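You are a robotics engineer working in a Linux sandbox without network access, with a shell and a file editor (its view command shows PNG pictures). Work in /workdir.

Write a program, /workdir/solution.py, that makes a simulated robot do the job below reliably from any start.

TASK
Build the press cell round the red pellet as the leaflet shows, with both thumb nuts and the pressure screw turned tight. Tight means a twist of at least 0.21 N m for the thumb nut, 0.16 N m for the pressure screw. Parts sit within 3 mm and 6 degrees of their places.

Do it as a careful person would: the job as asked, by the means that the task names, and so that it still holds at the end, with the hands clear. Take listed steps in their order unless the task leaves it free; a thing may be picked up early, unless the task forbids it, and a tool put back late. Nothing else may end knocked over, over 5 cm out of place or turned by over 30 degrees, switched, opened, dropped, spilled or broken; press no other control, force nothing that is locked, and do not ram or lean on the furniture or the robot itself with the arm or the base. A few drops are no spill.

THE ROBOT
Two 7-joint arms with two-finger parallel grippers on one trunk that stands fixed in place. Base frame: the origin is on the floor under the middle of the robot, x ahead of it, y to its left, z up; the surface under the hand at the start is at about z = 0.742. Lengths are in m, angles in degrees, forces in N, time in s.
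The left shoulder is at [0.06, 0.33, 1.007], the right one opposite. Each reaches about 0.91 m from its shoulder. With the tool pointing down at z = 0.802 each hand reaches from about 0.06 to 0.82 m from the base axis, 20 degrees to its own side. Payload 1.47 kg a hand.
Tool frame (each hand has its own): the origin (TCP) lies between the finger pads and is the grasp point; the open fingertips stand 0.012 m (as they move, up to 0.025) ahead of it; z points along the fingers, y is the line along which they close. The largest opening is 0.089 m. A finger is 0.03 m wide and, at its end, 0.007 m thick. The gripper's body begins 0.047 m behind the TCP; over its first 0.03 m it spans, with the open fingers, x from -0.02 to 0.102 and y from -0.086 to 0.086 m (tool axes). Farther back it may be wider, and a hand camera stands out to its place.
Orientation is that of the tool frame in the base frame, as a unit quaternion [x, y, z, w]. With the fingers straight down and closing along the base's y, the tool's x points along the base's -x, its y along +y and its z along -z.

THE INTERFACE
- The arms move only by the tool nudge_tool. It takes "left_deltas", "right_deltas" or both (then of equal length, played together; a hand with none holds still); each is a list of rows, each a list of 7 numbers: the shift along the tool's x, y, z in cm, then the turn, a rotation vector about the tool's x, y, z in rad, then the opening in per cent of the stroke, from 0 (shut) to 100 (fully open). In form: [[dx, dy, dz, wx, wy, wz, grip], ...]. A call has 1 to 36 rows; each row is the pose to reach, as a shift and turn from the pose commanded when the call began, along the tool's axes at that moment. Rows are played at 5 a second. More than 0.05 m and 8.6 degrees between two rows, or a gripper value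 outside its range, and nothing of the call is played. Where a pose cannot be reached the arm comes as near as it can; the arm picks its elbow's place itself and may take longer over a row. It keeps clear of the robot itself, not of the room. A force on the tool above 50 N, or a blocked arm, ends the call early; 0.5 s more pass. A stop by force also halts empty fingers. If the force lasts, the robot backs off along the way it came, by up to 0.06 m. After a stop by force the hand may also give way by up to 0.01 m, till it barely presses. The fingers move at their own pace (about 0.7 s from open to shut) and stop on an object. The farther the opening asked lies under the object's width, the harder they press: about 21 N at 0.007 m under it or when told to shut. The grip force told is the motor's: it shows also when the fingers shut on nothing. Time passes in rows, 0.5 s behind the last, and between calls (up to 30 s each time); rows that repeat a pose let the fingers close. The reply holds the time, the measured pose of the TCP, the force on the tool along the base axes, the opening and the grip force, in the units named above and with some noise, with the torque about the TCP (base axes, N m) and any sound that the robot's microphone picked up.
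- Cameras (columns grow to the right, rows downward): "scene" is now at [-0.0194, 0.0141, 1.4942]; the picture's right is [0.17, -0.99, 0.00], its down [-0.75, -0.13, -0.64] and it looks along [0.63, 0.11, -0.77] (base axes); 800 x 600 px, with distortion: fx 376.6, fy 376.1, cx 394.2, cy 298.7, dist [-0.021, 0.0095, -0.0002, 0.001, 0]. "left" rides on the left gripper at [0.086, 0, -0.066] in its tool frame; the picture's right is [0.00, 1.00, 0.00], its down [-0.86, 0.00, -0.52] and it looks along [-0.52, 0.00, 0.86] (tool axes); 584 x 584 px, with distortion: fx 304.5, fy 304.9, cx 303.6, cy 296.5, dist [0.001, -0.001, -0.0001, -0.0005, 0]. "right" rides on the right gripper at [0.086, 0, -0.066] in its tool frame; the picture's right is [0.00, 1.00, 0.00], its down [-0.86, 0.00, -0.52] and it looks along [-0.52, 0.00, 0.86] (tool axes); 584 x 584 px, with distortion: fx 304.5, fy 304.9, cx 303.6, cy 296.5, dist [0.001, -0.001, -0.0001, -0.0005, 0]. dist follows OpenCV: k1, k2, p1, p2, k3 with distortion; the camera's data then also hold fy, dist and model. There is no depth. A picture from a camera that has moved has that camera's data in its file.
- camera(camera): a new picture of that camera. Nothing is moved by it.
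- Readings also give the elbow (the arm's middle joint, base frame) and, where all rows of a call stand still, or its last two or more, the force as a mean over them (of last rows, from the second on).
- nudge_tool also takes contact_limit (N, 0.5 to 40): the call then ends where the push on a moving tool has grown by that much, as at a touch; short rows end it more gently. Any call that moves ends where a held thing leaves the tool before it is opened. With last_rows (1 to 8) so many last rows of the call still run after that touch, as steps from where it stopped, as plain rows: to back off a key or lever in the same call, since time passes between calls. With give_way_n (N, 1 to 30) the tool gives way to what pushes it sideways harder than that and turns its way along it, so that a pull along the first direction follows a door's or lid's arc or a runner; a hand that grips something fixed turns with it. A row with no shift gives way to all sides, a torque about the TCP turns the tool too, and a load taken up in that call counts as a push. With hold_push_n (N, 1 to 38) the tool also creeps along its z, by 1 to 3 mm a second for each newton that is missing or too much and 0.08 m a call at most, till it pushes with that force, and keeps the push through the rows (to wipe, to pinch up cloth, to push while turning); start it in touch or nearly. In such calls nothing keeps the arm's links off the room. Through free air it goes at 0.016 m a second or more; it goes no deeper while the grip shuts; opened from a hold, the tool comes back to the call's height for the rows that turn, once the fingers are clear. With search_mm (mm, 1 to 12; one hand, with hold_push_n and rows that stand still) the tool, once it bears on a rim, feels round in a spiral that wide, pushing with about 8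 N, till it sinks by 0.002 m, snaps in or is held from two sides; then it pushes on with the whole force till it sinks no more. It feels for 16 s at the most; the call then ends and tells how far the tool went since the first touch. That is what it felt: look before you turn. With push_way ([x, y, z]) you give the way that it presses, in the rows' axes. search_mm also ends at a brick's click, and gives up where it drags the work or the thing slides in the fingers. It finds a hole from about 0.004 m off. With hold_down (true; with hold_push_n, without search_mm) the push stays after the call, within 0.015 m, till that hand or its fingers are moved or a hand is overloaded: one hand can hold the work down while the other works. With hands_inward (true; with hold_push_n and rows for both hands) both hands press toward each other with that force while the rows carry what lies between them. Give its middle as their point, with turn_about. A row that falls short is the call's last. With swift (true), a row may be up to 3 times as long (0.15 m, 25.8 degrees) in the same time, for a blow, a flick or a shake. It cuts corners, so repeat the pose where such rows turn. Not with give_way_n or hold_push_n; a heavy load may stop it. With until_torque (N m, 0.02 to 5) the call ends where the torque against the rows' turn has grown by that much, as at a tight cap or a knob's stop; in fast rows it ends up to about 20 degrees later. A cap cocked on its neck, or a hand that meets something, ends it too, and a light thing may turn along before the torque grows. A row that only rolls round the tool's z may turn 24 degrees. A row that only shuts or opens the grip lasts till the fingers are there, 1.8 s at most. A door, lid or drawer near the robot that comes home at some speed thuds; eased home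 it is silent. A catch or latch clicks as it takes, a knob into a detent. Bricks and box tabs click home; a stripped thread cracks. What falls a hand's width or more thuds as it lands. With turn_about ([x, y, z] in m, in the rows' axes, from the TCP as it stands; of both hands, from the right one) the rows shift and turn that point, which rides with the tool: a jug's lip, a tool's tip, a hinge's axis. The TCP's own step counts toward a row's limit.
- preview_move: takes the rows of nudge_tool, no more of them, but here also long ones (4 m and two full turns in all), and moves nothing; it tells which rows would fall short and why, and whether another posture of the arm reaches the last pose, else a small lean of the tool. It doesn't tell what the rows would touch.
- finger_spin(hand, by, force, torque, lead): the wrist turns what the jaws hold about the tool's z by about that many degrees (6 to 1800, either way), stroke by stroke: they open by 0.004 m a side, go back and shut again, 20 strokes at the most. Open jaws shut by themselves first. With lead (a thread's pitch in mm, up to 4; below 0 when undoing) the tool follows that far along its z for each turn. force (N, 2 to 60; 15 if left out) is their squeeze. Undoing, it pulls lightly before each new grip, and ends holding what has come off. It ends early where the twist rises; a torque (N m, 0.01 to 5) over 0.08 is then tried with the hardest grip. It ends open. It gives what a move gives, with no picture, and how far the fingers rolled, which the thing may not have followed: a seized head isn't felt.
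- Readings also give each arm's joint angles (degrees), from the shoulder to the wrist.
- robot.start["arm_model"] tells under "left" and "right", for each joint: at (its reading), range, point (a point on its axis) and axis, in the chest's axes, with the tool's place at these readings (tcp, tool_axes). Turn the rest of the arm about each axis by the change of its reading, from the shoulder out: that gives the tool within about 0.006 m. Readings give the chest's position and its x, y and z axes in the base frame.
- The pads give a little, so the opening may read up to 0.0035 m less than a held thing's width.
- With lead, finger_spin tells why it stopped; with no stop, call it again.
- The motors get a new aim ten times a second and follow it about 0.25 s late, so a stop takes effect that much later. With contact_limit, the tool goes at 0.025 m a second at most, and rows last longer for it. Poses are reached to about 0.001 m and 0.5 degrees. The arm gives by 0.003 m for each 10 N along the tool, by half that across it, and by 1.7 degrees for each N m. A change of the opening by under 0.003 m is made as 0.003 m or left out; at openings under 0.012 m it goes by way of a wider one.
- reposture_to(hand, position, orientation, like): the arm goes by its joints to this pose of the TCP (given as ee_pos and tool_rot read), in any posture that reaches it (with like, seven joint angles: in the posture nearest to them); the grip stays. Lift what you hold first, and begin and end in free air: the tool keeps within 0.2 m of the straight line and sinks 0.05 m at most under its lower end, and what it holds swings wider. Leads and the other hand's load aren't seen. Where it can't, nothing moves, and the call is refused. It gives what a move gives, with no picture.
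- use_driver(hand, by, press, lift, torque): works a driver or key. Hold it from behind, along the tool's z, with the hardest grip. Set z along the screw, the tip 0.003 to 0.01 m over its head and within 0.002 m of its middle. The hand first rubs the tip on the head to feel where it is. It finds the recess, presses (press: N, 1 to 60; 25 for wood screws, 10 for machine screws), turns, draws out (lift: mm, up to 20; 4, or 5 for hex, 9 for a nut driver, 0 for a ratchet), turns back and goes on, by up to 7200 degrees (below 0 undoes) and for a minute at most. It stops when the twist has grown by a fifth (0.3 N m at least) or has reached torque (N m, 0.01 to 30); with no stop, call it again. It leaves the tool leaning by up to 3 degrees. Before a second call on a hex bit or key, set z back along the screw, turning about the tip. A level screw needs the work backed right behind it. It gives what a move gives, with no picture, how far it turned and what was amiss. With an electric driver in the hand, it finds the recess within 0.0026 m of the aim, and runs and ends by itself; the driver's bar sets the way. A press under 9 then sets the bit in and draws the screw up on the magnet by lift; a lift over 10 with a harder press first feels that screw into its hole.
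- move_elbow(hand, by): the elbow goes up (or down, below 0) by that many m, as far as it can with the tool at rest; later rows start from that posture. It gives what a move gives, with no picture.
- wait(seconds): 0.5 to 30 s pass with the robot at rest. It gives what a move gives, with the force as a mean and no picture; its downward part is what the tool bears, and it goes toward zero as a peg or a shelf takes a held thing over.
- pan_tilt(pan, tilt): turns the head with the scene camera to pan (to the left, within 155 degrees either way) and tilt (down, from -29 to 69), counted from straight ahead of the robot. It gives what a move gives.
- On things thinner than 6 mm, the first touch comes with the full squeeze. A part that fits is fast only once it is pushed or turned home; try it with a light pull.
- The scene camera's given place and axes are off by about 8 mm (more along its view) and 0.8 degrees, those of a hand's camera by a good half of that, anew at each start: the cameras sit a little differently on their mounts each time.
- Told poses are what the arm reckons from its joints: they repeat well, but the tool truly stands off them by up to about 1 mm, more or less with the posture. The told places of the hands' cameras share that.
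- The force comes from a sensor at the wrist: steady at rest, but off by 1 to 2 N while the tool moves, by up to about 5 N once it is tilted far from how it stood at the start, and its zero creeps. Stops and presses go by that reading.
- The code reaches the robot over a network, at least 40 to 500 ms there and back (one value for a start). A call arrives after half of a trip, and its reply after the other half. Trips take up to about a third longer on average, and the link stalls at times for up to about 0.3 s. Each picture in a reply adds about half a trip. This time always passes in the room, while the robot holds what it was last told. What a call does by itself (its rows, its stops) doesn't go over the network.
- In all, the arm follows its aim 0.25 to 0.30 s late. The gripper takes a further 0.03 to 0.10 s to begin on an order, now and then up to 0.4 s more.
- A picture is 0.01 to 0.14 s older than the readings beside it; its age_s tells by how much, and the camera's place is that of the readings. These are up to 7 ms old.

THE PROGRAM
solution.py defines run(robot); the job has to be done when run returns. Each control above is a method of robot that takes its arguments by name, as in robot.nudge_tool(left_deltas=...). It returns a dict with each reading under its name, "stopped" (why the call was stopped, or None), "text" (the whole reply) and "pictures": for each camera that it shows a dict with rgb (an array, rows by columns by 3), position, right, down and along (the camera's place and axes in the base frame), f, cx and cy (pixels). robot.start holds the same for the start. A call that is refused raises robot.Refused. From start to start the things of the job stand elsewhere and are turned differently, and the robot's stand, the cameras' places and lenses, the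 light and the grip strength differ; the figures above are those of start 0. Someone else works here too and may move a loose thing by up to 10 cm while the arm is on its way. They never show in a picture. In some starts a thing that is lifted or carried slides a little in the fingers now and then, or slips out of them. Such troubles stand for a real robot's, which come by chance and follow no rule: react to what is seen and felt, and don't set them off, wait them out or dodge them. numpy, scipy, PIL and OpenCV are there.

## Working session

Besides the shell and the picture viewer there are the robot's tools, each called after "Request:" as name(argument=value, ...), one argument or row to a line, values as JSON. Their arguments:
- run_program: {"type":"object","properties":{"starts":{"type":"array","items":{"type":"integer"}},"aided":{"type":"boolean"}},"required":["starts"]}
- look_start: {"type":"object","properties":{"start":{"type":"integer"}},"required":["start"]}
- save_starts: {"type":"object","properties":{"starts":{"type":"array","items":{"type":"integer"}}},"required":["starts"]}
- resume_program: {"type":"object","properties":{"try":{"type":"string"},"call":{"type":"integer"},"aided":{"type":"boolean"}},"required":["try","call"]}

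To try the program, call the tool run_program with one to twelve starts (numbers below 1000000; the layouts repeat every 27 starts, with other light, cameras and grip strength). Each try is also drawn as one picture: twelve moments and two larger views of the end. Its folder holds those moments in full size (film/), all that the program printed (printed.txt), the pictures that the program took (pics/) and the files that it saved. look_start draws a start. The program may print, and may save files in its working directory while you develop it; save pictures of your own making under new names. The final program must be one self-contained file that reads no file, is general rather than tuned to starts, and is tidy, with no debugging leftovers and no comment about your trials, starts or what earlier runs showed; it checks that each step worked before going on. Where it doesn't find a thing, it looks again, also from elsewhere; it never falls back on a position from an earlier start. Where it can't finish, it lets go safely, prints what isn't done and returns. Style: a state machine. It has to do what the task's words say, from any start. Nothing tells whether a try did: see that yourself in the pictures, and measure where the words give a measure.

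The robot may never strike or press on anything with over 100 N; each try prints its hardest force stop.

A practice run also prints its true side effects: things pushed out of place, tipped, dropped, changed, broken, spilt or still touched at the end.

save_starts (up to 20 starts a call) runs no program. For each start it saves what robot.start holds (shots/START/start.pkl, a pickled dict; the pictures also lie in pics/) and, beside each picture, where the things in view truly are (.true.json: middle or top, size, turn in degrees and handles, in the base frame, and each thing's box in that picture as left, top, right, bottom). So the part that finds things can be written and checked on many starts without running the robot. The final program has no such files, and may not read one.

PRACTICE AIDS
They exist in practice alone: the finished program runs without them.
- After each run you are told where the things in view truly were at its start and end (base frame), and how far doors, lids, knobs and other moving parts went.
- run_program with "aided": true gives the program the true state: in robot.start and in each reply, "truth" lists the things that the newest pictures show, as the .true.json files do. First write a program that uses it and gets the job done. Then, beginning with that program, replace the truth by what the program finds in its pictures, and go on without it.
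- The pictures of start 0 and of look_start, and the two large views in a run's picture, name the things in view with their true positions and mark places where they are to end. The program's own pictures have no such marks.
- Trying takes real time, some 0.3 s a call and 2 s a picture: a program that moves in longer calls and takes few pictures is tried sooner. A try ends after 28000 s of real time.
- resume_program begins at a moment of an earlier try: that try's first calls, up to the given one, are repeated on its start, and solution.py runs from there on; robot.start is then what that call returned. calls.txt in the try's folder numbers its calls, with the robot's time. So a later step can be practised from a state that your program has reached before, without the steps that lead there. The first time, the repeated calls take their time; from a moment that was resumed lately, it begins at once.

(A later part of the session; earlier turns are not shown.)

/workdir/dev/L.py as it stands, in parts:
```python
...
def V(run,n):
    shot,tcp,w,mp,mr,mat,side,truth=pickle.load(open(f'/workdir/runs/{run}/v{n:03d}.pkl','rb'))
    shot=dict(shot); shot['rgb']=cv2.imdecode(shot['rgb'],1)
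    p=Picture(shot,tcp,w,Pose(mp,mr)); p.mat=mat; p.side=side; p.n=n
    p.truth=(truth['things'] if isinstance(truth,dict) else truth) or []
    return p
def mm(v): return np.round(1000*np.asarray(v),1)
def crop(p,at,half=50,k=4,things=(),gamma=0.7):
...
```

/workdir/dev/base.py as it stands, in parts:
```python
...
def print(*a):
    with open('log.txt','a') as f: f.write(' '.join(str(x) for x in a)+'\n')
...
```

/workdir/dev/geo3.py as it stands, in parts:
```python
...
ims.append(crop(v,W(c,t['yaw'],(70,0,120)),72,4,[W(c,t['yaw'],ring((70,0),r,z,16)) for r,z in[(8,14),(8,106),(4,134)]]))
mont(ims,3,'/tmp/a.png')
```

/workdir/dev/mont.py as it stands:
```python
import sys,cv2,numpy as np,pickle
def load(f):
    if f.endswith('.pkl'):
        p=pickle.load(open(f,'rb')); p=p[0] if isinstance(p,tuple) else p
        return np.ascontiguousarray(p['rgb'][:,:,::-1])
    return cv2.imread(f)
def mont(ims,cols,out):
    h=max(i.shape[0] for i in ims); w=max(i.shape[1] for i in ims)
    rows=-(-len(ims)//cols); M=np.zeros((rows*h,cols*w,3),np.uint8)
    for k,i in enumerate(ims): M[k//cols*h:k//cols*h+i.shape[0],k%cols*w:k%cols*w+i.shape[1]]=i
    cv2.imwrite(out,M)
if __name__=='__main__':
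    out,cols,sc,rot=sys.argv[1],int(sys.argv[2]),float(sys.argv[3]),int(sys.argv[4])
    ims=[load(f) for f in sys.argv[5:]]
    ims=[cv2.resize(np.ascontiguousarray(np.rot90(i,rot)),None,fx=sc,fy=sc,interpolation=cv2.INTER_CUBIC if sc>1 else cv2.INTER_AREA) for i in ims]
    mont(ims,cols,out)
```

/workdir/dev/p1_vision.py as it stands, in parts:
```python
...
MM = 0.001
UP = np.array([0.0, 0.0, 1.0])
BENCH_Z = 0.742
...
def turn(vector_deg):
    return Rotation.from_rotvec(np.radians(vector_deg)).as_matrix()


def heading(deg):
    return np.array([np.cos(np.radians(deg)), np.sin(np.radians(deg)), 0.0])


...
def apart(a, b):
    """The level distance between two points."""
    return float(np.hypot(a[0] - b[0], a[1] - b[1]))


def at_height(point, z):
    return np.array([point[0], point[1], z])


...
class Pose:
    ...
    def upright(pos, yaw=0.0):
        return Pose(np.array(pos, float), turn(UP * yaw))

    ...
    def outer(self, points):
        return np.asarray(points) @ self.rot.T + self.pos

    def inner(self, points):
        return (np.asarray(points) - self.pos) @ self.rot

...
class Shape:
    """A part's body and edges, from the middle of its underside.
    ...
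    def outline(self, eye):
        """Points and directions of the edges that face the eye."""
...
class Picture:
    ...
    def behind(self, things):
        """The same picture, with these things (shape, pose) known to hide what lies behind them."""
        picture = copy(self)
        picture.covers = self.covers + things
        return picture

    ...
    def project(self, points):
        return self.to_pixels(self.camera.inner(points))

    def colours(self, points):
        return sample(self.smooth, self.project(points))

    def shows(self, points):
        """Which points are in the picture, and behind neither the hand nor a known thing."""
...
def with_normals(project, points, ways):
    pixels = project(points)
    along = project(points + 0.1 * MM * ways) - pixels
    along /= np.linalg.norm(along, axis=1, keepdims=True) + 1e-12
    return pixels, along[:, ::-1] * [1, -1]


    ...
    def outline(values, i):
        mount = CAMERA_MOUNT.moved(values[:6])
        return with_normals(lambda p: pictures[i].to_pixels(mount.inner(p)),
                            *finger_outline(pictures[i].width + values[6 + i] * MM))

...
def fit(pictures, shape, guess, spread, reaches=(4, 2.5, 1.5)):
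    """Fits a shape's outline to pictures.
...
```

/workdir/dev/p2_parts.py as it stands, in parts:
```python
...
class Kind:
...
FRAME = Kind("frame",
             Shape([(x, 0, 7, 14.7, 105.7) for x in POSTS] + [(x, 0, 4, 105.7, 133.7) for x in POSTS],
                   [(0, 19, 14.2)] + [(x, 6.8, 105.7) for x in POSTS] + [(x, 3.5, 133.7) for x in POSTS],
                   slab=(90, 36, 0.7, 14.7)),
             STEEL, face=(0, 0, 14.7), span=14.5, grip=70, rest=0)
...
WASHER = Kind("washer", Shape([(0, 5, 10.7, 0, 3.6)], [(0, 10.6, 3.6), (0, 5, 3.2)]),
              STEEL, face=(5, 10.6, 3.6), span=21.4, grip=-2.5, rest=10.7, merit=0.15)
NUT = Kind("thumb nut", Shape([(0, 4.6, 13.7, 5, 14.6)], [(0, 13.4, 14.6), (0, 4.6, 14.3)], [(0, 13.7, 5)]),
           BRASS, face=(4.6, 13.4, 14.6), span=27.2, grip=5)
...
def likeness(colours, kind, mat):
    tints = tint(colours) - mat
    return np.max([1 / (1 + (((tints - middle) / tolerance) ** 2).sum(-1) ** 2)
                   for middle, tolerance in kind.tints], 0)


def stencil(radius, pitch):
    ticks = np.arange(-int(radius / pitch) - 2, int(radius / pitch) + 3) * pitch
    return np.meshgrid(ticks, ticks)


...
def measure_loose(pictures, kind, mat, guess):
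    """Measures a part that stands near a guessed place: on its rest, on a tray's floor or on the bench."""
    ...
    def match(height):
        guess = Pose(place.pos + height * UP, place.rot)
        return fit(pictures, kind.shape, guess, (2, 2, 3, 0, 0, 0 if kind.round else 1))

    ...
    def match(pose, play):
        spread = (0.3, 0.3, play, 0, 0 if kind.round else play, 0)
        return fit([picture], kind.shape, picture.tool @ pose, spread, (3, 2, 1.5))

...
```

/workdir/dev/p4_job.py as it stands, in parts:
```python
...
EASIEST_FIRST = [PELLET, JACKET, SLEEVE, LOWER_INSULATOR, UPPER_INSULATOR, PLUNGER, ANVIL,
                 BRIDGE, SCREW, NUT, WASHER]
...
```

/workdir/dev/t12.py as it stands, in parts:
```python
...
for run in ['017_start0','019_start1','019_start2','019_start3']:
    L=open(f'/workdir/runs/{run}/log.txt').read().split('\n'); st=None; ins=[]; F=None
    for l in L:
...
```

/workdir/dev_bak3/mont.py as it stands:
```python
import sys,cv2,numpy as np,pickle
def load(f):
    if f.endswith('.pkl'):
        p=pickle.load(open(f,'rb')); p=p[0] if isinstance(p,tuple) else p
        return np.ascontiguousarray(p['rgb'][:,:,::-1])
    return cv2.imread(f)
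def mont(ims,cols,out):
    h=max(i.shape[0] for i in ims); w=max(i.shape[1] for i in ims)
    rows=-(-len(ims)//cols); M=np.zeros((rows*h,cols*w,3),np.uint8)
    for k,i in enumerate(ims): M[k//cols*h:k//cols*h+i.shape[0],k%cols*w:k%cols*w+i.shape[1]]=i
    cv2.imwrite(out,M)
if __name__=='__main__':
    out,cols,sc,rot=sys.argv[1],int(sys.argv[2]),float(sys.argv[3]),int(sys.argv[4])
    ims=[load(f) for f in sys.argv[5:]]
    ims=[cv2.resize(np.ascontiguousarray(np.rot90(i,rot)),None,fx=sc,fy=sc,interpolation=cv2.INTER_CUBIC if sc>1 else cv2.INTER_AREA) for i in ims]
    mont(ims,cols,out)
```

```bash
cd /workdir; for r in 3 11 16; do grep -B12 "^DROP nograsp" runs/023_start$r/log.txt | grep -v "^    c.* F \[" | cut -c1-170 | grep -v "SPOT \(red\|blue j\|beige\|black\|white\|brass\)"; done | head -70
```

```text
  SPOT steel anvil [[589, 361], [653, 417], [647, 355]]
GRASP steel anvil c80 t110
    pic 25 (c84)
    pic 26 (c86)
  FIT steel anvil [25, 26] [589.  360.3 749.4] yaw0.0 tilt0.0 d [-0.3 -1.   3.7] [0. 0. 0.] score 0.21 share 1.00
  FIT steel anvil [25, 26] [588.7 360.7 745.5] yaw0.0 tilt0.0 d [-0.6 -0.6  3.5] [0. 0. 0.] score 0.24 share 1.00
DROP nograsp steel anvil
    pic 25 (c83)
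    pic 26 (c85)
  FIT steel anvil [25, 26] [637.6 233.1 753.3] yaw0.0 tilt0.0 d [-1.9 -2.4  7.6] [0. 0. 0.] score 0.28 share 1.00
  FIT steel anvil [25, 26] [637.8 235.8 745.3] yaw0.0 tilt0.0 d [-1.7  0.3  3.3] [0. 0. 0.] score 0.25 share 1.00
DROP nograsp steel anvil
--
  SPOT pressure screw []
  SPOT thumb nut [[631, -162], [632, -224]]
  SPOT washer [[694, -290], [691, -208], [689, -162]]
GRASP washer c233 t338
    pic 63 (c236)
    pic 64 (c238)
  FIT washer [63, 64] [ 692.  -289.4  750.1] yaw0.0 tilt0.0 d [-2.4  0.4 -2.6] [0. 0. 0.] score 0.18 share 1.00
  FIT washer [63, 64] [ 692.  -291.1  745.5] yaw0.0 tilt0.0 d [-2.3 -1.3 -0.2] [0. 0. 0.] score 0.10 share 1.00
  FIT washer [63, 64] [ 692.  -292.4  740.6] yaw0.0 tilt0.0 d [-2.4 -2.6 -1.4] [0. 0. 0.] score 0.09 share 1.00
DROP nograsp washer
GRASP steel anvil c81 t118
    pic 25 (c83)
    pic 26 (c85)
  FIT steel anvil [25, 26] [708.3 230.8 742.7] yaw0.0 tilt0.0 d [ 3.   3.2 -3. ] [0. 0. 0.] score 0.27 share 1.00
  FIT steel anvil [25, 26] [708.7 231.6 733.6] yaw0.0 tilt0.0 d [ 3.4  4.  -8.4] [0. 0. 0.] score 0.29 share 1.00
DROP nograsp steel anvil
--
GRASP thumb nut c251 t362
    pic 70 (c254)
    pic 71 (c256)
  FIT thumb nut [70, 71] [ 564.8 -119.4  744.3] yaw0.0 tilt0.0 d [ 0.1  0.  -1.4] [0. 0. 0.] score 0.72 share 1.00
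  FIT thumb nut [70, 71] [ 564.8 -119.4  744.2] yaw0.0 tilt0.0 d [0.1 0.  2.2] [0. 0. 0.] score 0.72 share 1.00
DROP nograsp thumb nut
--
  SPOT pressure screw []
  SPOT thumb nut [[565, -119], [570, -146], [688, -174]]
  SPOT washer [[654, -260], [632, -147], [629, -101], [640, -191]]
GRASP washer c263 t378
    pic 73 (c266)
    pic 74 (c268)
  FIT washer [73, 74] [ 653.7 -259.5  749.3] yaw0.0 tilt0.0 d [-0.4  0.3 -3.4] [0. 0. 0.] score 0.21 share 1.00
  FIT washer [73, 74] [ 653.9 -259.4  747.4] yaw0.0 tilt0.0 d [-0.2  0.4  1.7] [0. 0. 0.] score 0.21 share 1.00
  FIT washer [73, 74] [ 653.9 -260.4  742.8] yaw0.0 tilt0.0 d [-0.2 -0.6  0.8] [0. 0. 0.] score 0.05 share 1.00
DROP nograsp washer
--
GRASP thumb nut c271 t391
    pic 76 (c273)
    pic 77 (c275)
  FIT thumb nut [76, 77] [ 564.9 -119.5  744.1] yaw0.0 tilt0.0 d [ 0.7 -0.  -1.6] [0. 0. 0.] score 0.80 share 1.00
  FIT thumb nut [76, 77] [ 564.9 -119.6  744. ] yaw0.0 tilt0.0 d [ 0.7 -0.   2. ] [0. 0. 0.] score 0.81 share 1.00
DROP nograsp thumb nut
```

```bash
cd /workdir/dev; python3 - <<'E'
from L import *
ims=[]
for run in ('023_start3','023_start8','023_start11','023_start16'):
    for l in open(f'/workdir/runs/{run}/log.txt'):
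        m=re.match(r'DROP (.*) h \d+ tilt [-\d]+ \[(.*?)\] moved \d+ \[(.*?)\] tilt (\d+)',l)
        if m and int(m.group(4))>5:
            c=np.array([float(x) for x in m.group(3).split()])/1000
            for n in [int(x) for x in m.group(2).split(',')][1:]:
                im=crop(V(run,n),c,half=56,k=2.3 if 0 else 2,gamma=0.8); cv2.putText(im,f'{run[9:]}:{n} t{m.group(4)}',(2,14),0,0.5,(0,0,255),1); ims.append(im)
print(len(ims))
while len(ims)%8: ims.append(ims[0]*0)
cv2.imwrite('/tmp/a.png',np.vstack([np.hstack(ims[i:i+8]) for i in range(0,len(ims),8)]))
E
```

```text
28
```

View /tmp/a.png

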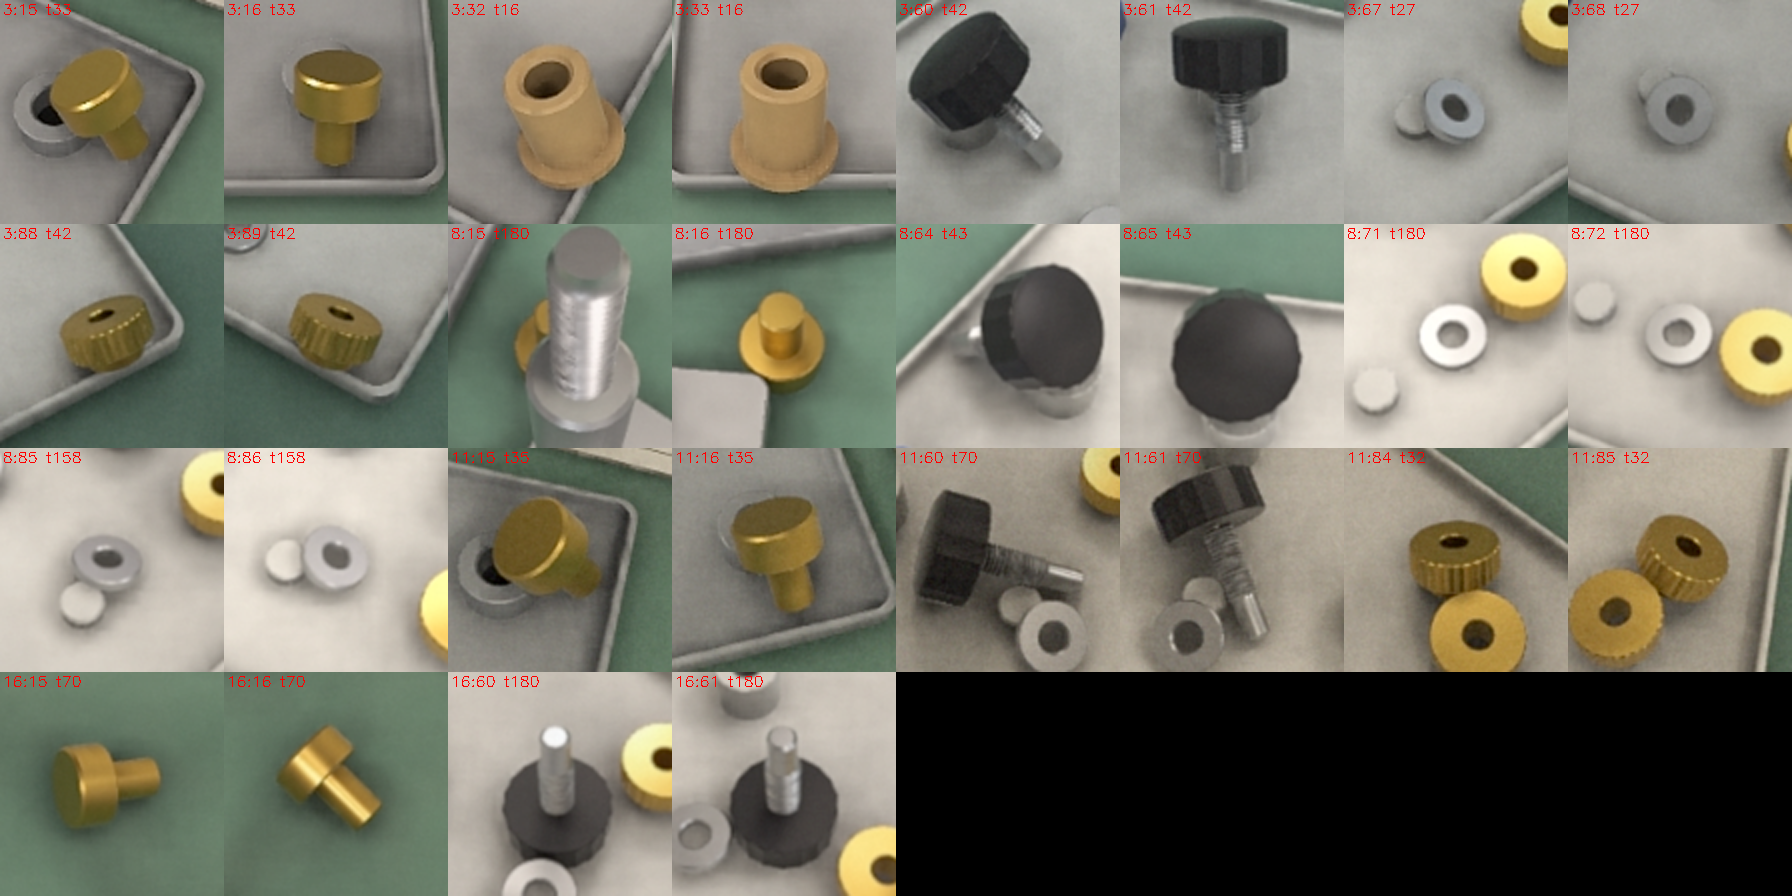

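```bash
cd /workdir; grep -B9 "^DROP nograsp thumb" runs/023_start16/log.txt | cut -c1-190; cd dev; python3 - <<'E'
from L import *
last=None
for n in range(40,82):
    try: p=V('023_start16',n)
    except: break
    t=[t for t in p.truth if 'clamp tray' in t['name']]
    if t and (last is None or apart(last,t[0]['centre'])>0.003): print(n,t[0]); last=t[0]['centre']
ims=[crop(V('023_start16',n),[0.565,-0.119,0.75],half=100,k=3) for n in (70,71)]
cv2.imwrite('/tmp/a.png',np.hstack(ims))
E
```

```text
    pic 70 (c254)
    c255 t368 r 11  [ 564.8 -119.5  860.4] yaw-79.4 [-0.1 -0.1] F [-0.2, -0.6, -0.3] Mz 0.01 w 88.8 0.1 j [14, 22, 10, 108, -5, 51, -74] 
    pic 71 (c256)
  FIT thumb nut [70, 71] [ 564.8 -119.4  744.3] yaw0.0 tilt0.0 d [ 0.1  0.  -1.4] [0. 0. 0.] score 0.72 share 1.00
  FIT thumb nut [70, 71] [ 564.8 -119.4  744.2] yaw0.0 tilt0.0 d [0.1 0.  2.2] [0. 0. 0.] score 0.72 share 1.00
    c257 t369 r 3  [ 565.2 -119.4  793. ] yaw-79.3 [-0.2 -0. ] F [-0.7, -0.5, 0.1] Mz 0.0 w 39.2 0.0 j  
    c258 t371 r 11 {'contact_limit': 3.0} [ 564.9 -119.5  783.3] yaw-79.3 [-0.2 -0. ] F [-0.5, -0.6, 0.4] Mz 0.0 w 39.2 0.3 j [14, 29, 9, 110, -7, 41, -73] stopped in row 8 (right hand): tou
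    c259 t373 r 3  [ 565.  -119.5  783.3] yaw-79.3 [-0.2 -0. ] F [-0.5, -0.7, 0.4] Mz 0.0 w 39.2 0.0 j  
    c260 t374 r 3  [ 564.3 -119.3  859.6] yaw-79.3 [-0.2 -0. ] F [-0.7, -0.5, -0.8] Mz 0.0 w 39.2 0.1 j  
DROP nograsp thumb nut
--
    c274 t398 r 11  [ 563.9 -119.1  860.2] yaw-67.2 [ 0.1 -0.1] F [-0.7, -0.5, 0.1] Mz 0.0 w 88.8 0.0 j [8, 22, 16, 108, -8, 51, -85] 
    pic 77 (c275)
  FIT thumb nut [76, 77] [ 564.9 -119.5  744.1] yaw0.0 tilt0.0 d [ 0.7 -0.  -1.6] [0. 0. 0.] score 0.80 share 1.00
  FIT thumb nut [76, 77] [ 564.9 -119.6  744. ] yaw0.0 tilt0.0 d [ 0.7 -0.   2. ] [0. 0. 0.] score 0.81 share 1.00
    c276 t400 r 3  [ 566.4 -119.7  793.4] yaw-67.3 [-0.3 -0.2] F [-0.5, -0.8, 0.2] Mz 0.0 w 38.8 0.0 j  
    c277 t401 r 2  [ 564.7 -119.9  792.8] yaw-67.3 [0.2 0.5] F [-0.4, -0.6, 0.1] Mz 0.0 w 38.8 0.0 j  
    c278 t403 r 11 {'contact_limit': 3.0} [ 565.  -119.6  783.4] yaw-67.3 [0.2 0.5] F [-0.8, -0.1, 1.2] Mz 0.0 w 38.8 0.0 j [9, 30, 15, 109, -10, 42, -83] stopped in row 8 (right hand): touc
    c279 t404 r 3  [ 564.9 -119.7  783.5] yaw-67.3 [0.2 0.5] F [-0.6, -0.4, 0.6] Mz 0.01 w 38.8 0.1 j  
    c280 t405 r 3  [ 564.  -119.8  860.6] yaw-67.3 [ 0.1 -0.3] F [-0.6, -0.9, 0.0] Mz 0.0 w 38.8 0.0 j  
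DROP nograsp thumb nut
55 {'name': 'white clamp tray', 'centre': [0.645, -0.167, 0.753], 'size': [0.21, 0.2, 0.022], 'yaw': -88.0, 'tilt': 0, 'foot_top_z': [0.742, 0.764]}
66 {'name': 'white clamp tray', 'centre': [0.642, -0.193, 0.753], 'size': [0.21, 0.2, 0.022], 'yaw': -79.0, 'tilt': 0, 'foot_top_z': [0.742, 0.764]}
```

View /tmp/a.png

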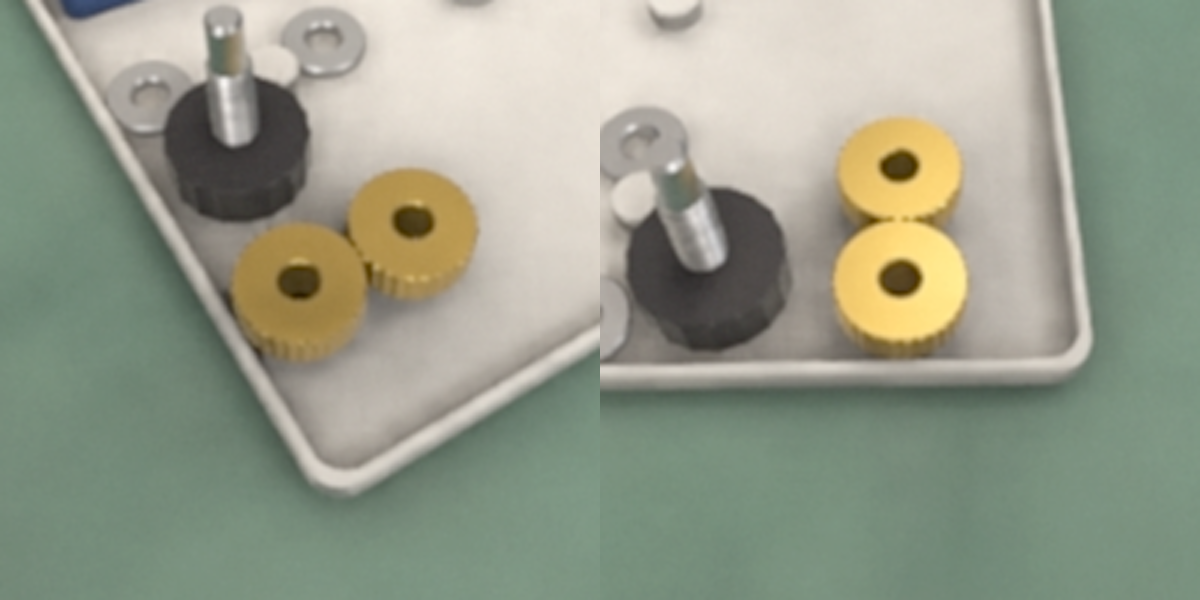

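```bash
cd /workdir; awk '/pic 61 /,/pic 66 /' runs/023_start16/log.txt | cut -c1-170 | head -40; python3 - <<'E'
import pickle,glob
s=pickle.load(open(sorted(glob.glob('/workdir/shots/*/start.pkl'))[0],'rb'))
for side in ('left','right'):
    m=s['arm_model'][side]
    js=m['joints'] if isinstance(m,dict) and 'joints' in m else m
    print(side,[j['range'] for j in js] if isinstance(js,list) else js)
E
```

```text
    pic 61 (c221)
DROP pressure screw h 113 tilt -11 [59, 60, 61] moved 53 [ 619. -183.  771.] tilt 180 yaw -26.0
FIND_PART washer c221 t316
    c222 t318 r 6  [ 630.1 -180.7  934.7] yaw-45.3 [ 0.1 -0.1] F [-0.1, -0.2, 0.2] Mz 0.0 w 88.8 0.1 j  
    pic 62 (c223)
  SPOT pressure screw []
  SPOT thumb nut [[584, -170], [582, -108], [704, -166]]
  SPOT washer [[646, -232], [640, -106], [642, -167]]
GRASP washer c223 t318
    c224 t323 r 18  [ 646.3 -232.4  934.4] yaw-140.5 [0.4 0.2] F [-0.5, -0.2, -0.2] Mz 0.0 w 88.8 0.1 j [15, 26, -7, 88, 4, 66, -32] 
    c225 t324 r 3  [ 646.8 -232.6  860.1] yaw-140.8 [-0.1 -0. ] F [-0.5, -0.4, 0.2] Mz 0.0 w 88.8 0.0 j  
    pic 63 (c226)
    c227 t327 r 11  [ 646.4 -232.3  860.6] yaw-80.2 [-0.2  0.1] F [-0.4, -0.7, -0.2] Mz 0.0 w 88.8 0.0 j [6, 30, 5, 94, -3, 56, -88] 
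    pic 64 (c228)
  FIT washer [63, 64] [ 645.1 -229.4  758.2] yaw0.0 tilt0.0 d [-1.4  2.9  5.5] [0. 0. 0.] score 0.93 share 1.00
  FIT washer [63, 64] [ 646.9 -234.3  746.3] yaw0.0 tilt0.0 d [ 0.4 -2.1  0.6] [0. 0. 0.] score 0.20 share 1.00
  FIT washer [63, 64] [ 646.7 -233.5  740.5] yaw0.0 tilt0.0 d [ 0.2 -1.3 -1.5] [0. 0. 0.] score -0.01 share 1.00
    c229 t329 r 3  [ 645.  -228.4  794.4] yaw-80.8 [-0.1 -0.2] F [-0.6, -0.2, 0.0] Mz 0.0 w 33.6 0.2 j  
    c230 t330 r 2  [ 645.2 -230.   794.6] yaw-80.8 [-0.2 -0.3] F [-0.5, -0.5, -0.2] Mz 0.01 w 33.6 0.0 j  
    c231 t331 r 2  [ 644.9 -228.9  794.1] yaw-80.8 [0.1 0.5] F [-0.4, -0.2, 0.1] Mz 0.01 w 33.6 0.0 j  
    c232 t333 r 9 {'contact_limit': 3.0} [ 645.1 -228.8  780.5] yaw-80.8 [0.1 0.5] F [-0.1, -0.1, 0.1] Mz 0.0 w 33.6 0.0 j [6, 37, 5, 97, -4, 47, -87] 
    c233 t334 r 1  [ 644.9 -229.7  780.8] yaw-80.3 [-0.1 -0.1] F [-0.4, -0.4, -0.4] Mz 0.0 w 33.6 0.1 j  
    c234 t335 r 3  [ 644.3 -229.6  780.8] yaw-80.5 [-0.1 -0.1] F [-1.3, -0.5, 1.5] Mz -0.08 w 22.4 28.1 j  
LIFT washer c234 t335
    pic 65 (c235)
  HOLD washer 65 was [ 0.1  0.  22.6] moved [ 0.1 -0.   0.1] lean 0.1->0.1 score 0.57 true
    c236 t337 r 4  [ 645.  -229.   810.4] yaw-80.5 [-0.1  0.4] F [-0.5, 0.2, -4.1] Mz -0.06 w 22.4 27.5 j  
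  held [ 0.1  0.  22.6] [0.  0.1 0. ]
    c237 t338 r 4  [ 644.  -229.8  894.2] yaw-80.5 [-0.1 -0.5] F [-0.9, -0.5, -3.6] Mz 0.03 w 21.6 28.1 j  
    c238 t340 r 8  [ 644.5 -229.5  893.8] yaw-80.5 [42.8  7.3] F [-1.3, 1.4, -5.0] Mz -0.08 w 21.6 27.8 j  
    c239 t342 r 3  [ 644.5 -229.7  894.1] yaw-80.5 [43.2  7.4] F [-1.4, 1.5, -0.1] Mz -0.11 w 33.2 0.2 j  
    c240 t344 r 8  [ 645.4 -228.9  935.3] yaw-80.8 [ 0.2 -0.3] F [-0.5, -0.3, -0.4] Mz 0.0 w 88.8 0.0 j  
    c241 t348 r wait {'seconds': 3} [ 645.2 -228.8  935. ] yaw-80.8 [ 0.2 -0.1] F [-0.4, -0.2, -0.2] Mz 0.0 w 88.8 0.0 j [5, 25, 5, 89, -2, 66, -88] 
    c242 t350 r 6  [ 644.3 -229.9  934.9] yaw-50.1 [-0.4 -0.2] F [-0.8, -0.3, 0.0] Mz 0.0 w 88.8 0.0 j  
    pic 66 (c243)
left {'at': [69.51, -24.18, -48.73, 117.11, -18.14, 79.95, -153.35], 'range': [[-175.0, 175.0], [-116.0, 118.0], [-175.0, 175.0], [-3.0, 181.0], [-175.0, 175.0], [-95.0, 178.0], [-175.0, 175.0]], 'point': [[0.06, 0.33, 0.0], [0.06, 0.33, 0.0], [0.018, 0.4424, 0.2673], [0.066, 0.4266, 0.2815], [0.3897, 0.291, 0.2939], [0.3897, 0.291, 0.2939], [0.4574, 0.2568, 0.1969]], 'axis': [[0.0, 0.0, -1.0], [0.9367, 0.3501, 0.0], [0.1434, -0.3837, -0.9123], [0.3779, 0.8732, -0.3079], [-0.8795, 0.4424, 0.1752], [0.4491, 0.8935, -0.0014], [0.0013, 0.0009, 1.0]], 'slides': [False, False, False, False, False, False, False], 'tcp': [0.4572, 0.2566, 0.0471], 'tool_axes': [[-1.0, 0.0008, 0.0013], [0.0007, 1.0, -0.0009], [-0.0013, -0.0009, -1.0]]}
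right {'at': [82.54, -24.1, -49.75, 120.51, -18.7, 76.32, -140.1], 'range': [[-175.0, 175.0], [-116.0, 118.0], [-175.0, 175.0], [-3.0, 181.0], [-175.0, 175.0], [-95.0, 178.0], [-175.0, 175.0]], 'point': [[0.06, -0.33, 0.0], [0.06, -0.33, 0.0], [0.0445, -0.4486, 0.2675], [0.0882, -0.4231, 0.2813], [0.3726, -0.2173, 0.2718], [0.3726, -0.2173, 0.2718], [0.4309, -0.1685, 0.1748]], 'axis': [[0.0, 0.0, 1.0], [-0.9915, 0.1299, 0.0], [-0.053, -0.4048, 0.9128], [-0.5501, 0.7747, 0.3116], [0.7449, 0.624, -0.2362], [-0.6421, 0.7666, 0.0002], [0.0002, 0.0004, -1.0]], 'slides': [False, False, False, False, False, False, False], 'tcp': [0.4309, -0.1684, 0.025], 'tool_axes': [[-1.0, -0.0009, -0.0002], [-0.0009, 1.0, 0.0004], [0.0002, 0.0004, -1.0]]}
```

```bash
cd /workdir/dev; cat > t1.py <<'E'
from L import *
import sys
def solid(kind,extra=()):
    tubes=[tuple(t) for t in kind.shape.tubes/MM]+list(extra)
    return Shape(tubes,[(0,r,z) for _,bore,radius,foot,top in tubes for r in (bore,radius) if r for z in (foot,top)])
SOL={k:solid(k,[(0,4.6,8,0,5)] if k is NUT else []) for k in EASIEST_FIRST if k.round}
def cases():
    out=[]
    for run in ('023_start3','023_start8','023_start11','023_start16'):
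        for l in open(f'/workdir/runs/{run}/log.txt'):
            m=re.match(r'DROP (.*) h \d+ tilt [-\d]+ \[(.*?)\] moved \d+ \[(.*?)\] tilt (\d+) yaw (.*)',l)
            if m:
                kind=next(k for k in EASIEST_FIRST if k.name==m.group(1))
                out.append((run,kind,[int(x) for x in m.group(2).split(',')],np.array([float(x) for x in m.group(3).split()])/1000,int(m.group(4))))
    return out
AXES=[np.zeros(3)]+[t*heading(a) for t,n in ((25,8),(50,12),(75,16),(100,16)) for a in np.arange(n)*360/n]+[np.array([180.,0,0])]
def head(kind):
    t=max(kind.shape.tubes,key=lambda t:t[2]*(t[4]-t[3])); return (t[3]+t[4])/2*UP
def hull_centre(ps,kind,mat,c):
    g=np.stack(np.meshgrid(*[np.arange(-32,33,2.)]*3,indexing='ij'),-1)*MM
    a=np.prod([likeness(p.colours((c+g).reshape(33,-1,3)),kind,mat).reshape(g.shape[:3]) for p in ps],0)
    from scipy.ndimage import gaussian_filter
    a=gaussian_filter(a,kind.span/4/(2*MM),mode='constant')
    return c+g[np.unravel_index(np.argmax(a),a.shape)]
def tumbled(ps,kind,mat,c):
    res=[]
    for ax in AXES:
        R=turn(ax)
        res.append(fit(ps,SOL[kind],Pose(c-R@head(kind),R),(10,10,10,25,25,0),(8,5,3)))
    res.sort(key=lambda m:-m.score)
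    res=[fit(ps,SOL[kind],m.pose,(6,6,6,15,15,0),(4,3,2,1.5)) for m in res[:6]]
    return max(res,key=lambda m:m.score)
if __name__=='__main__':
    ims=[]; rng=np.random.default_rng(0)
    for run,kind,ns,c,tilt in cases():
        if tilt<5: continue
        ps=[V(run,n) for n in ns[1:]]; t0=time.time()
        c0=c+rng.normal(0,0.004,3)*(0.3 if kind is WASHER else 1)
        h=c0 if kind is WASHER else hull_centre(ps,kind,ps[0].mat,c0)
        m=tumbled(ps,kind,ps[0].mat,h)
        up=measure_loose(ps,kind,ps[0].mat,Pose.upright(at_height(h,BENCH_Z+kind.rest)))
        print(run,kind.name,ns,'true',tilt,'found %.0f'%np.degrees(np.arccos(m.pose.rot[2,2])),'err',mm(m.pose.outer(kind.height/2*UP)-c),'hull err',mm(h-m.pose.outer(head(kind))),'score %.2f upright %.2f'%(m.score,up.score),'%.1fs'%(time.time()-t0))
        for p in ps: ims.append(crop(p,c,half=56,k=2,things=[(SOL[kind],m.pose)]))
    while len(ims)%8: ims.append(ims[0]*0)
    cv2.imwrite('/tmp/a.png',np.vstack([np.hstack(ims[i:i+8]) for i in range(0,len(ims),8)]))
E
python3 t1.py
```

```text
023_start3 brass plunger [14, 15, 16] true 33 found 32 err [ 0.2  0.2 -1.9] hull err [ 3.5  0.5 -7.3] score 0.67 upright 0.19 0.9s
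023_start3 beige sleeve [31, 32, 33] true 16 found 15 err [ 0.1 -0.1 -1.5] hull err [-5.7 -2.4  9.4] score 0.72 upright 0.03 1.2s
023_start3 pressure screw [59, 60, 61] true 42 found 6 err [  9.2  -6.  -29.7] hull err [-0.6 -0.9 -5. ] score -0.02 upright 0.02 1.0s
023_start3 washer [66, 67, 68] true 27 found 29 err [ 0.1 -0.7 -0.9] hull err [-1.7 -0.1  1. ] score 0.58 upright 0.56 0.8s
023_start3 thumb nut [87, 88, 89] true 42 found 41 err [0.5 0.4 0. ] hull err [ 2.1 -1.7 -2.9] score 0.55 upright 0.12 1.1s
023_start8 brass plunger [14, 15, 16] true 180 found 32 err [  0.4   9.4 -19.5] hull err [0.8 3.2 6.4] score 0.38 upright -0.29 0.9s
023_start8 pressure screw [63, 64, 65] true 43 found 44 err [ 0.1 -0.9 -1.7] hull err [-5.2 -4.9 -7.8] score 0.65 upright -0.13 0.9s
023_start8 washer [70, 71, 72] true 180 found 8 err [ 0.2 -1.  -1.7] hull err [1.4 0.2 2.2] score 0.80 upright 0.91 0.8s
023_start8 washer [84, 85, 86] true 158 found 22 err [ 0.7 -1.3 -2.5] hull err [0.3 1.4 1.6] score 0.54 upright 0.47 0.9s
023_start11 brass plunger [14, 15, 16] true 35 found 35 err [ 0.5  0.7 -1.6] hull err [ 3.5 -1.5 -5.1] score 0.53 upright 0.15 1.0s
023_start11 pressure screw [59, 60, 61] true 70 found 69 err [ 0.8 -0.  -2.1] hull err [-3.2  3.7  3. ] score 0.36 upright -0.15 1.0s
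023_start11 thumb nut [83, 84, 85] true 32 found 19 err [12.  20.5 -4.3] hull err [ 1.5 -0.2  1.4] score 0.57 upright 0.79 1.1s
023_start16 brass plunger [14, 15, 16] true 70 found 69 err [-0.  -0.   0.1] hull err [ 1.9 -5.8  5.8] score 0.38 upright -0.08 0.9s
023_start16 pressure screw [59, 60, 61] true 180 found 16 err [  0.1  -0.4 -28.8] hull err [-2.6  2.7 -2.4] score 0.30 upright -0.25 1.0s
```

View /tmp/a.png

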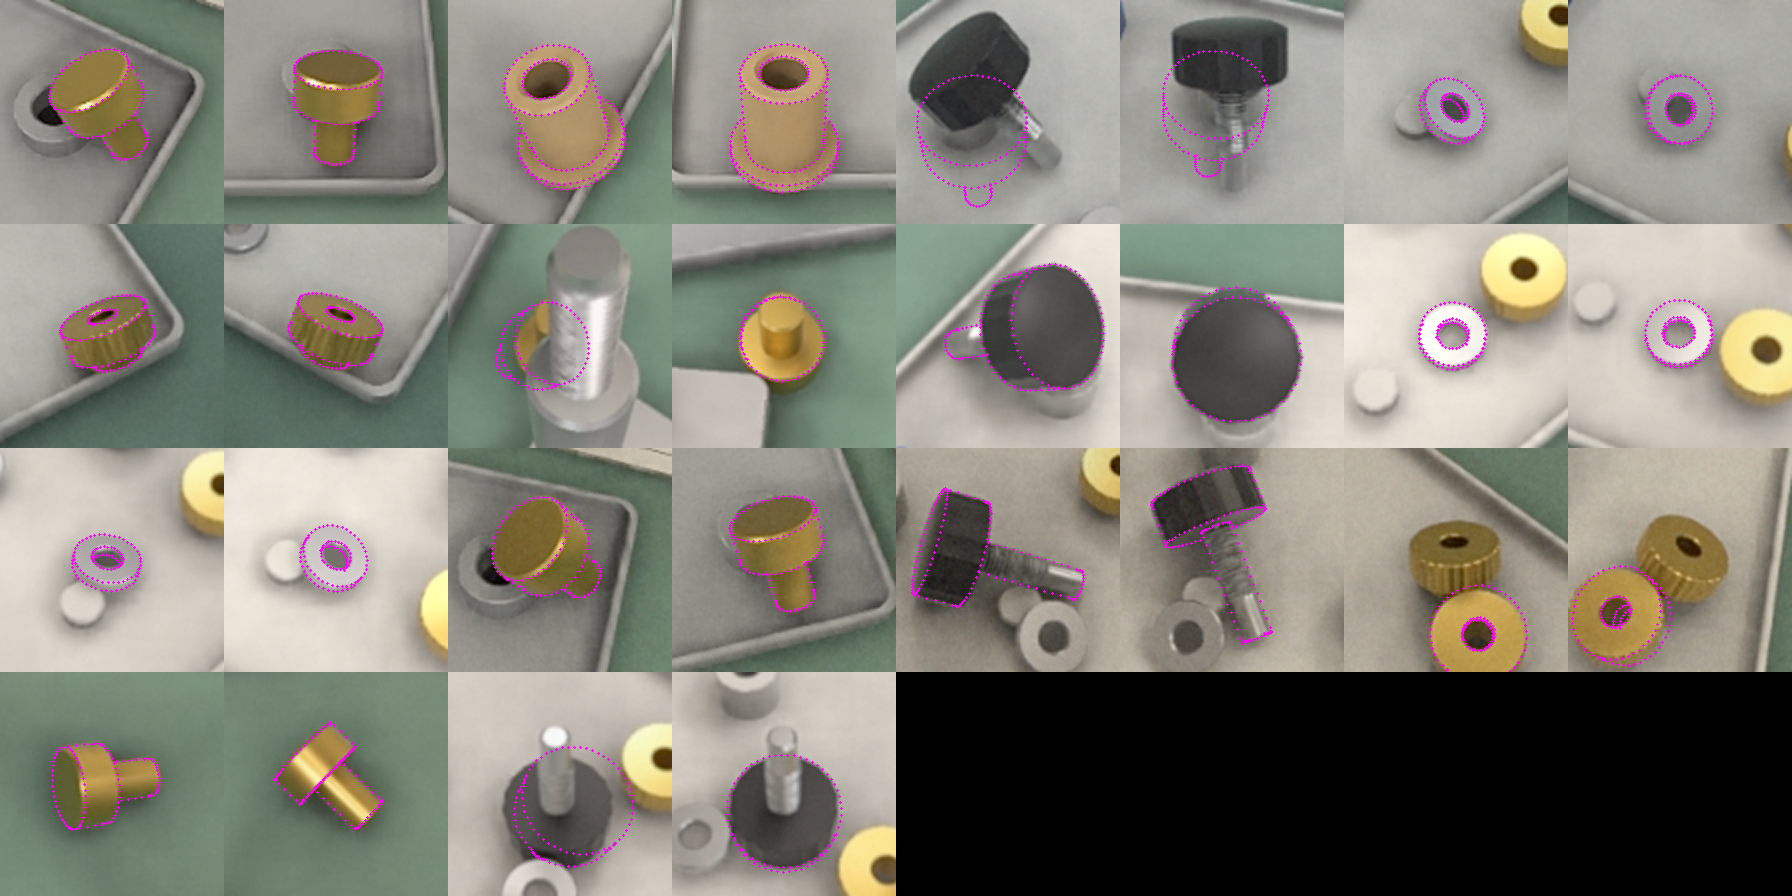

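```bash
cd /workdir/dev; cat > t2.py <<'E'
from t1 import *
def edge_maps(p):
    dy,dx=np.gradient(p.smooth,axis=(0,1)); total=(dx*dx+dy*dy).sum(2)
    maps=[]
    for a in np.arange(12)*np.pi/12:
        across=((np.cos(a)*dx+np.sin(a)*dy)**2).sum(2)
        v=((across-3*(total-across))/(total+(NOISE*p.grain)**2)).clip(0).astype(np.float32)
        maps.append(cv2.GaussianBlur(v,(0,0),BLUR))
    return np.array(maps)
NOISE,BLUR=4,2.0
AX=[np.zeros(3)]+[t*heading(a) for t in (18,36,54,72,90,108) for n in [int(24*np.sin(np.radians(t)))] for a in np.arange(n)*360/n]+[np.array([180.,0,0])]
def tumbled(ps,kind,mat,c,N=12):
    shape=SOL[kind]; maps=[edge_maps(p) for p in ps]
    x,y=stencil(0.014,2*MM); offs=np.stack([x,y,0*x],-1).reshape(-1,3)
    cand=[]
    for ax in AX:
        R=turn(ax); sine=np.hypot(R[2,0],R[2,1])
        low=(shape.rings[:,2]*R[2,2]-shape.rings[:,1]*sine).min()
        pose=Pose(at_height(c-R@head(kind),BENCH_Z+2*MM-low),R)
        votes=np.zeros(len(offs)); count=0
        for p,mp in zip(ps,maps):
            pts,ways=shape.outline(pose.inner(p.camera.pos)); sh=p.shows(pose.outer(pts))
            pix,nor=with_normals(lambda q:p.project(pose.outer(q)),pts[sh],ways[sh])
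            mid=pose.outer(head(kind))
            uv=np.rint(pix+(p.project(mid+offs)-p.project(mid))[:,None]).astype(int).clip(0,min(mp.shape[1:])-1)
            bins=np.rint(np.arctan2(nor[:,1],nor[:,0])*12/np.pi).astype(int)%12
            votes+=mp[bins,uv[...,1],uv[...,0]].sum(1); count+=len(pix)
        b=np.argmax(votes); cand.append((votes[b]/max(count,40),Pose(pose.pos+offs[b],R)))
    cand.sort(key=lambda e:-e[0])
    res=[fit(ps,shape,q,(6,6,6,20,20,0),(6,4,3,2,1.5)) for v,q in cand[:N]]
    i=int(np.argmax([m.score for m in res])); res[i].rank=i
    return res[i]
if __name__=='__main__':
    ims=[]; rng=np.random.default_rng(0)
    for run,kind,ns,c,tilt in cases():
        if tilt<5: continue
        ps=[V(run,n) for n in ns[1:]]; t0=time.time()
        fr=[t for t in ps[0].truth if 'frame' in t['name']]
        if fr: ps=[p.behind([(FRAME.shape,Pose.upright(at_height(fr[0]['centre'],BENCH_Z),fr[0]['yaw']))]) for p in ps]
        c0=c+rng.normal(0,0.003,3)
        h=c0 if kind is WASHER else hull_centre(ps,kind,ps[0].mat,c0)
        m=tumbled(ps,kind,ps[0].mat,h)
        up=measure_loose(ps,kind,ps[0].mat,Pose.upright(at_height(h,BENCH_Z+kind.rest)))
        print(run,kind.name,ns,'true',tilt,'found %.0f'%np.degrees(np.arccos(m.pose.rot[2,2])),'err',mm(m.pose.outer(kind.height/2*UP)-c),'rank',m.rank,'score %.2f upright %.2f'%(m.score,up.score),'%.1fs'%(time.time()-t0))
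        for p in ps: ims.append(crop(p,c,half=56,k=2,things=[(SOL[kind],m.pose)]))
    while len(ims)%8: ims.append(ims[0]*0)
    cv2.imwrite('/tmp/a.png',np.vstack([np.hstack(ims[i:i+8]) for i in range(0,len(ims),8)]))
E
python3 t2.py
```

```text
023_start3 brass plunger [14, 15, 16] true 33 found 32 err [ 0.2  0.3 -2. ] rank 10 score 0.67 upright 0.24 1.0s
023_start3 beige sleeve [31, 32, 33] true 16 found 15 err [ 0.1 -0.1 -1.5] rank 2 score 0.73 upright 0.01 1.3s
023_start3 pressure screw [59, 60, 61] true 42 found 41 err [ 0.2 -0.6 -0.2] rank 1 score 0.49 upright 0.01 1.1s
023_start3 washer [66, 67, 68] true 27 found 30 err [ 0.1 -0.8 -0.9] rank 2 score 0.60 upright 0.27 1.0s
023_start3 thumb nut [87, 88, 89] true 42 found 68 err [18.5  5.7 -2.7] rank 4 score 0.55 upright 0.11 1.3s
023_start8 brass plunger [14, 15, 16] true 180 found 180 err [-0.5 -0.  -1.1] rank 0 score 0.61 upright -0.31 1.0s
023_start8 pressure screw [63, 64, 65] true 43 found 44 err [ 0.4 -0.8 -1.6] rank 11 score 0.64 upright -0.15 1.1s
023_start8 washer [70, 71, 72] true 180 found 8 err [ 0.2 -0.9 -1.7] rank 2 score 0.81 upright 0.91 0.9s
023_start8 washer [84, 85, 86] true 158 found 22 err [ 0.7 -1.2 -2.5] rank 2 score 0.54 upright 0.46 0.9s
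023_start11 brass plunger [14, 15, 16] true 35 found 34 err [ 0.4  0.7 -1.3] rank 7 score 0.54 upright 0.07 1.0s
023_start11 pressure screw [59, 60, 61] true 70 found 69 err [ 0.7  0.  -2. ] rank 0 score 0.35 upright -0.13 1.3s
023_start11 thumb nut [83, 84, 85] true 32 found 18 err [12.2 20.6 -3.8] rank 1 score 0.57 upright 0.79 1.3s
023_start16 brass plunger [14, 15, 16] true 70 found 69 err [-0.1 -0.   0.1] rank 2 score 0.37 upright -0.08 1.0s
023_start16 pressure screw [59, 60, 61] true 180 found 180 err [ 0.1 -0.9 -2.2] rank 0 score 0.56 upright -0.26 1.1s
```

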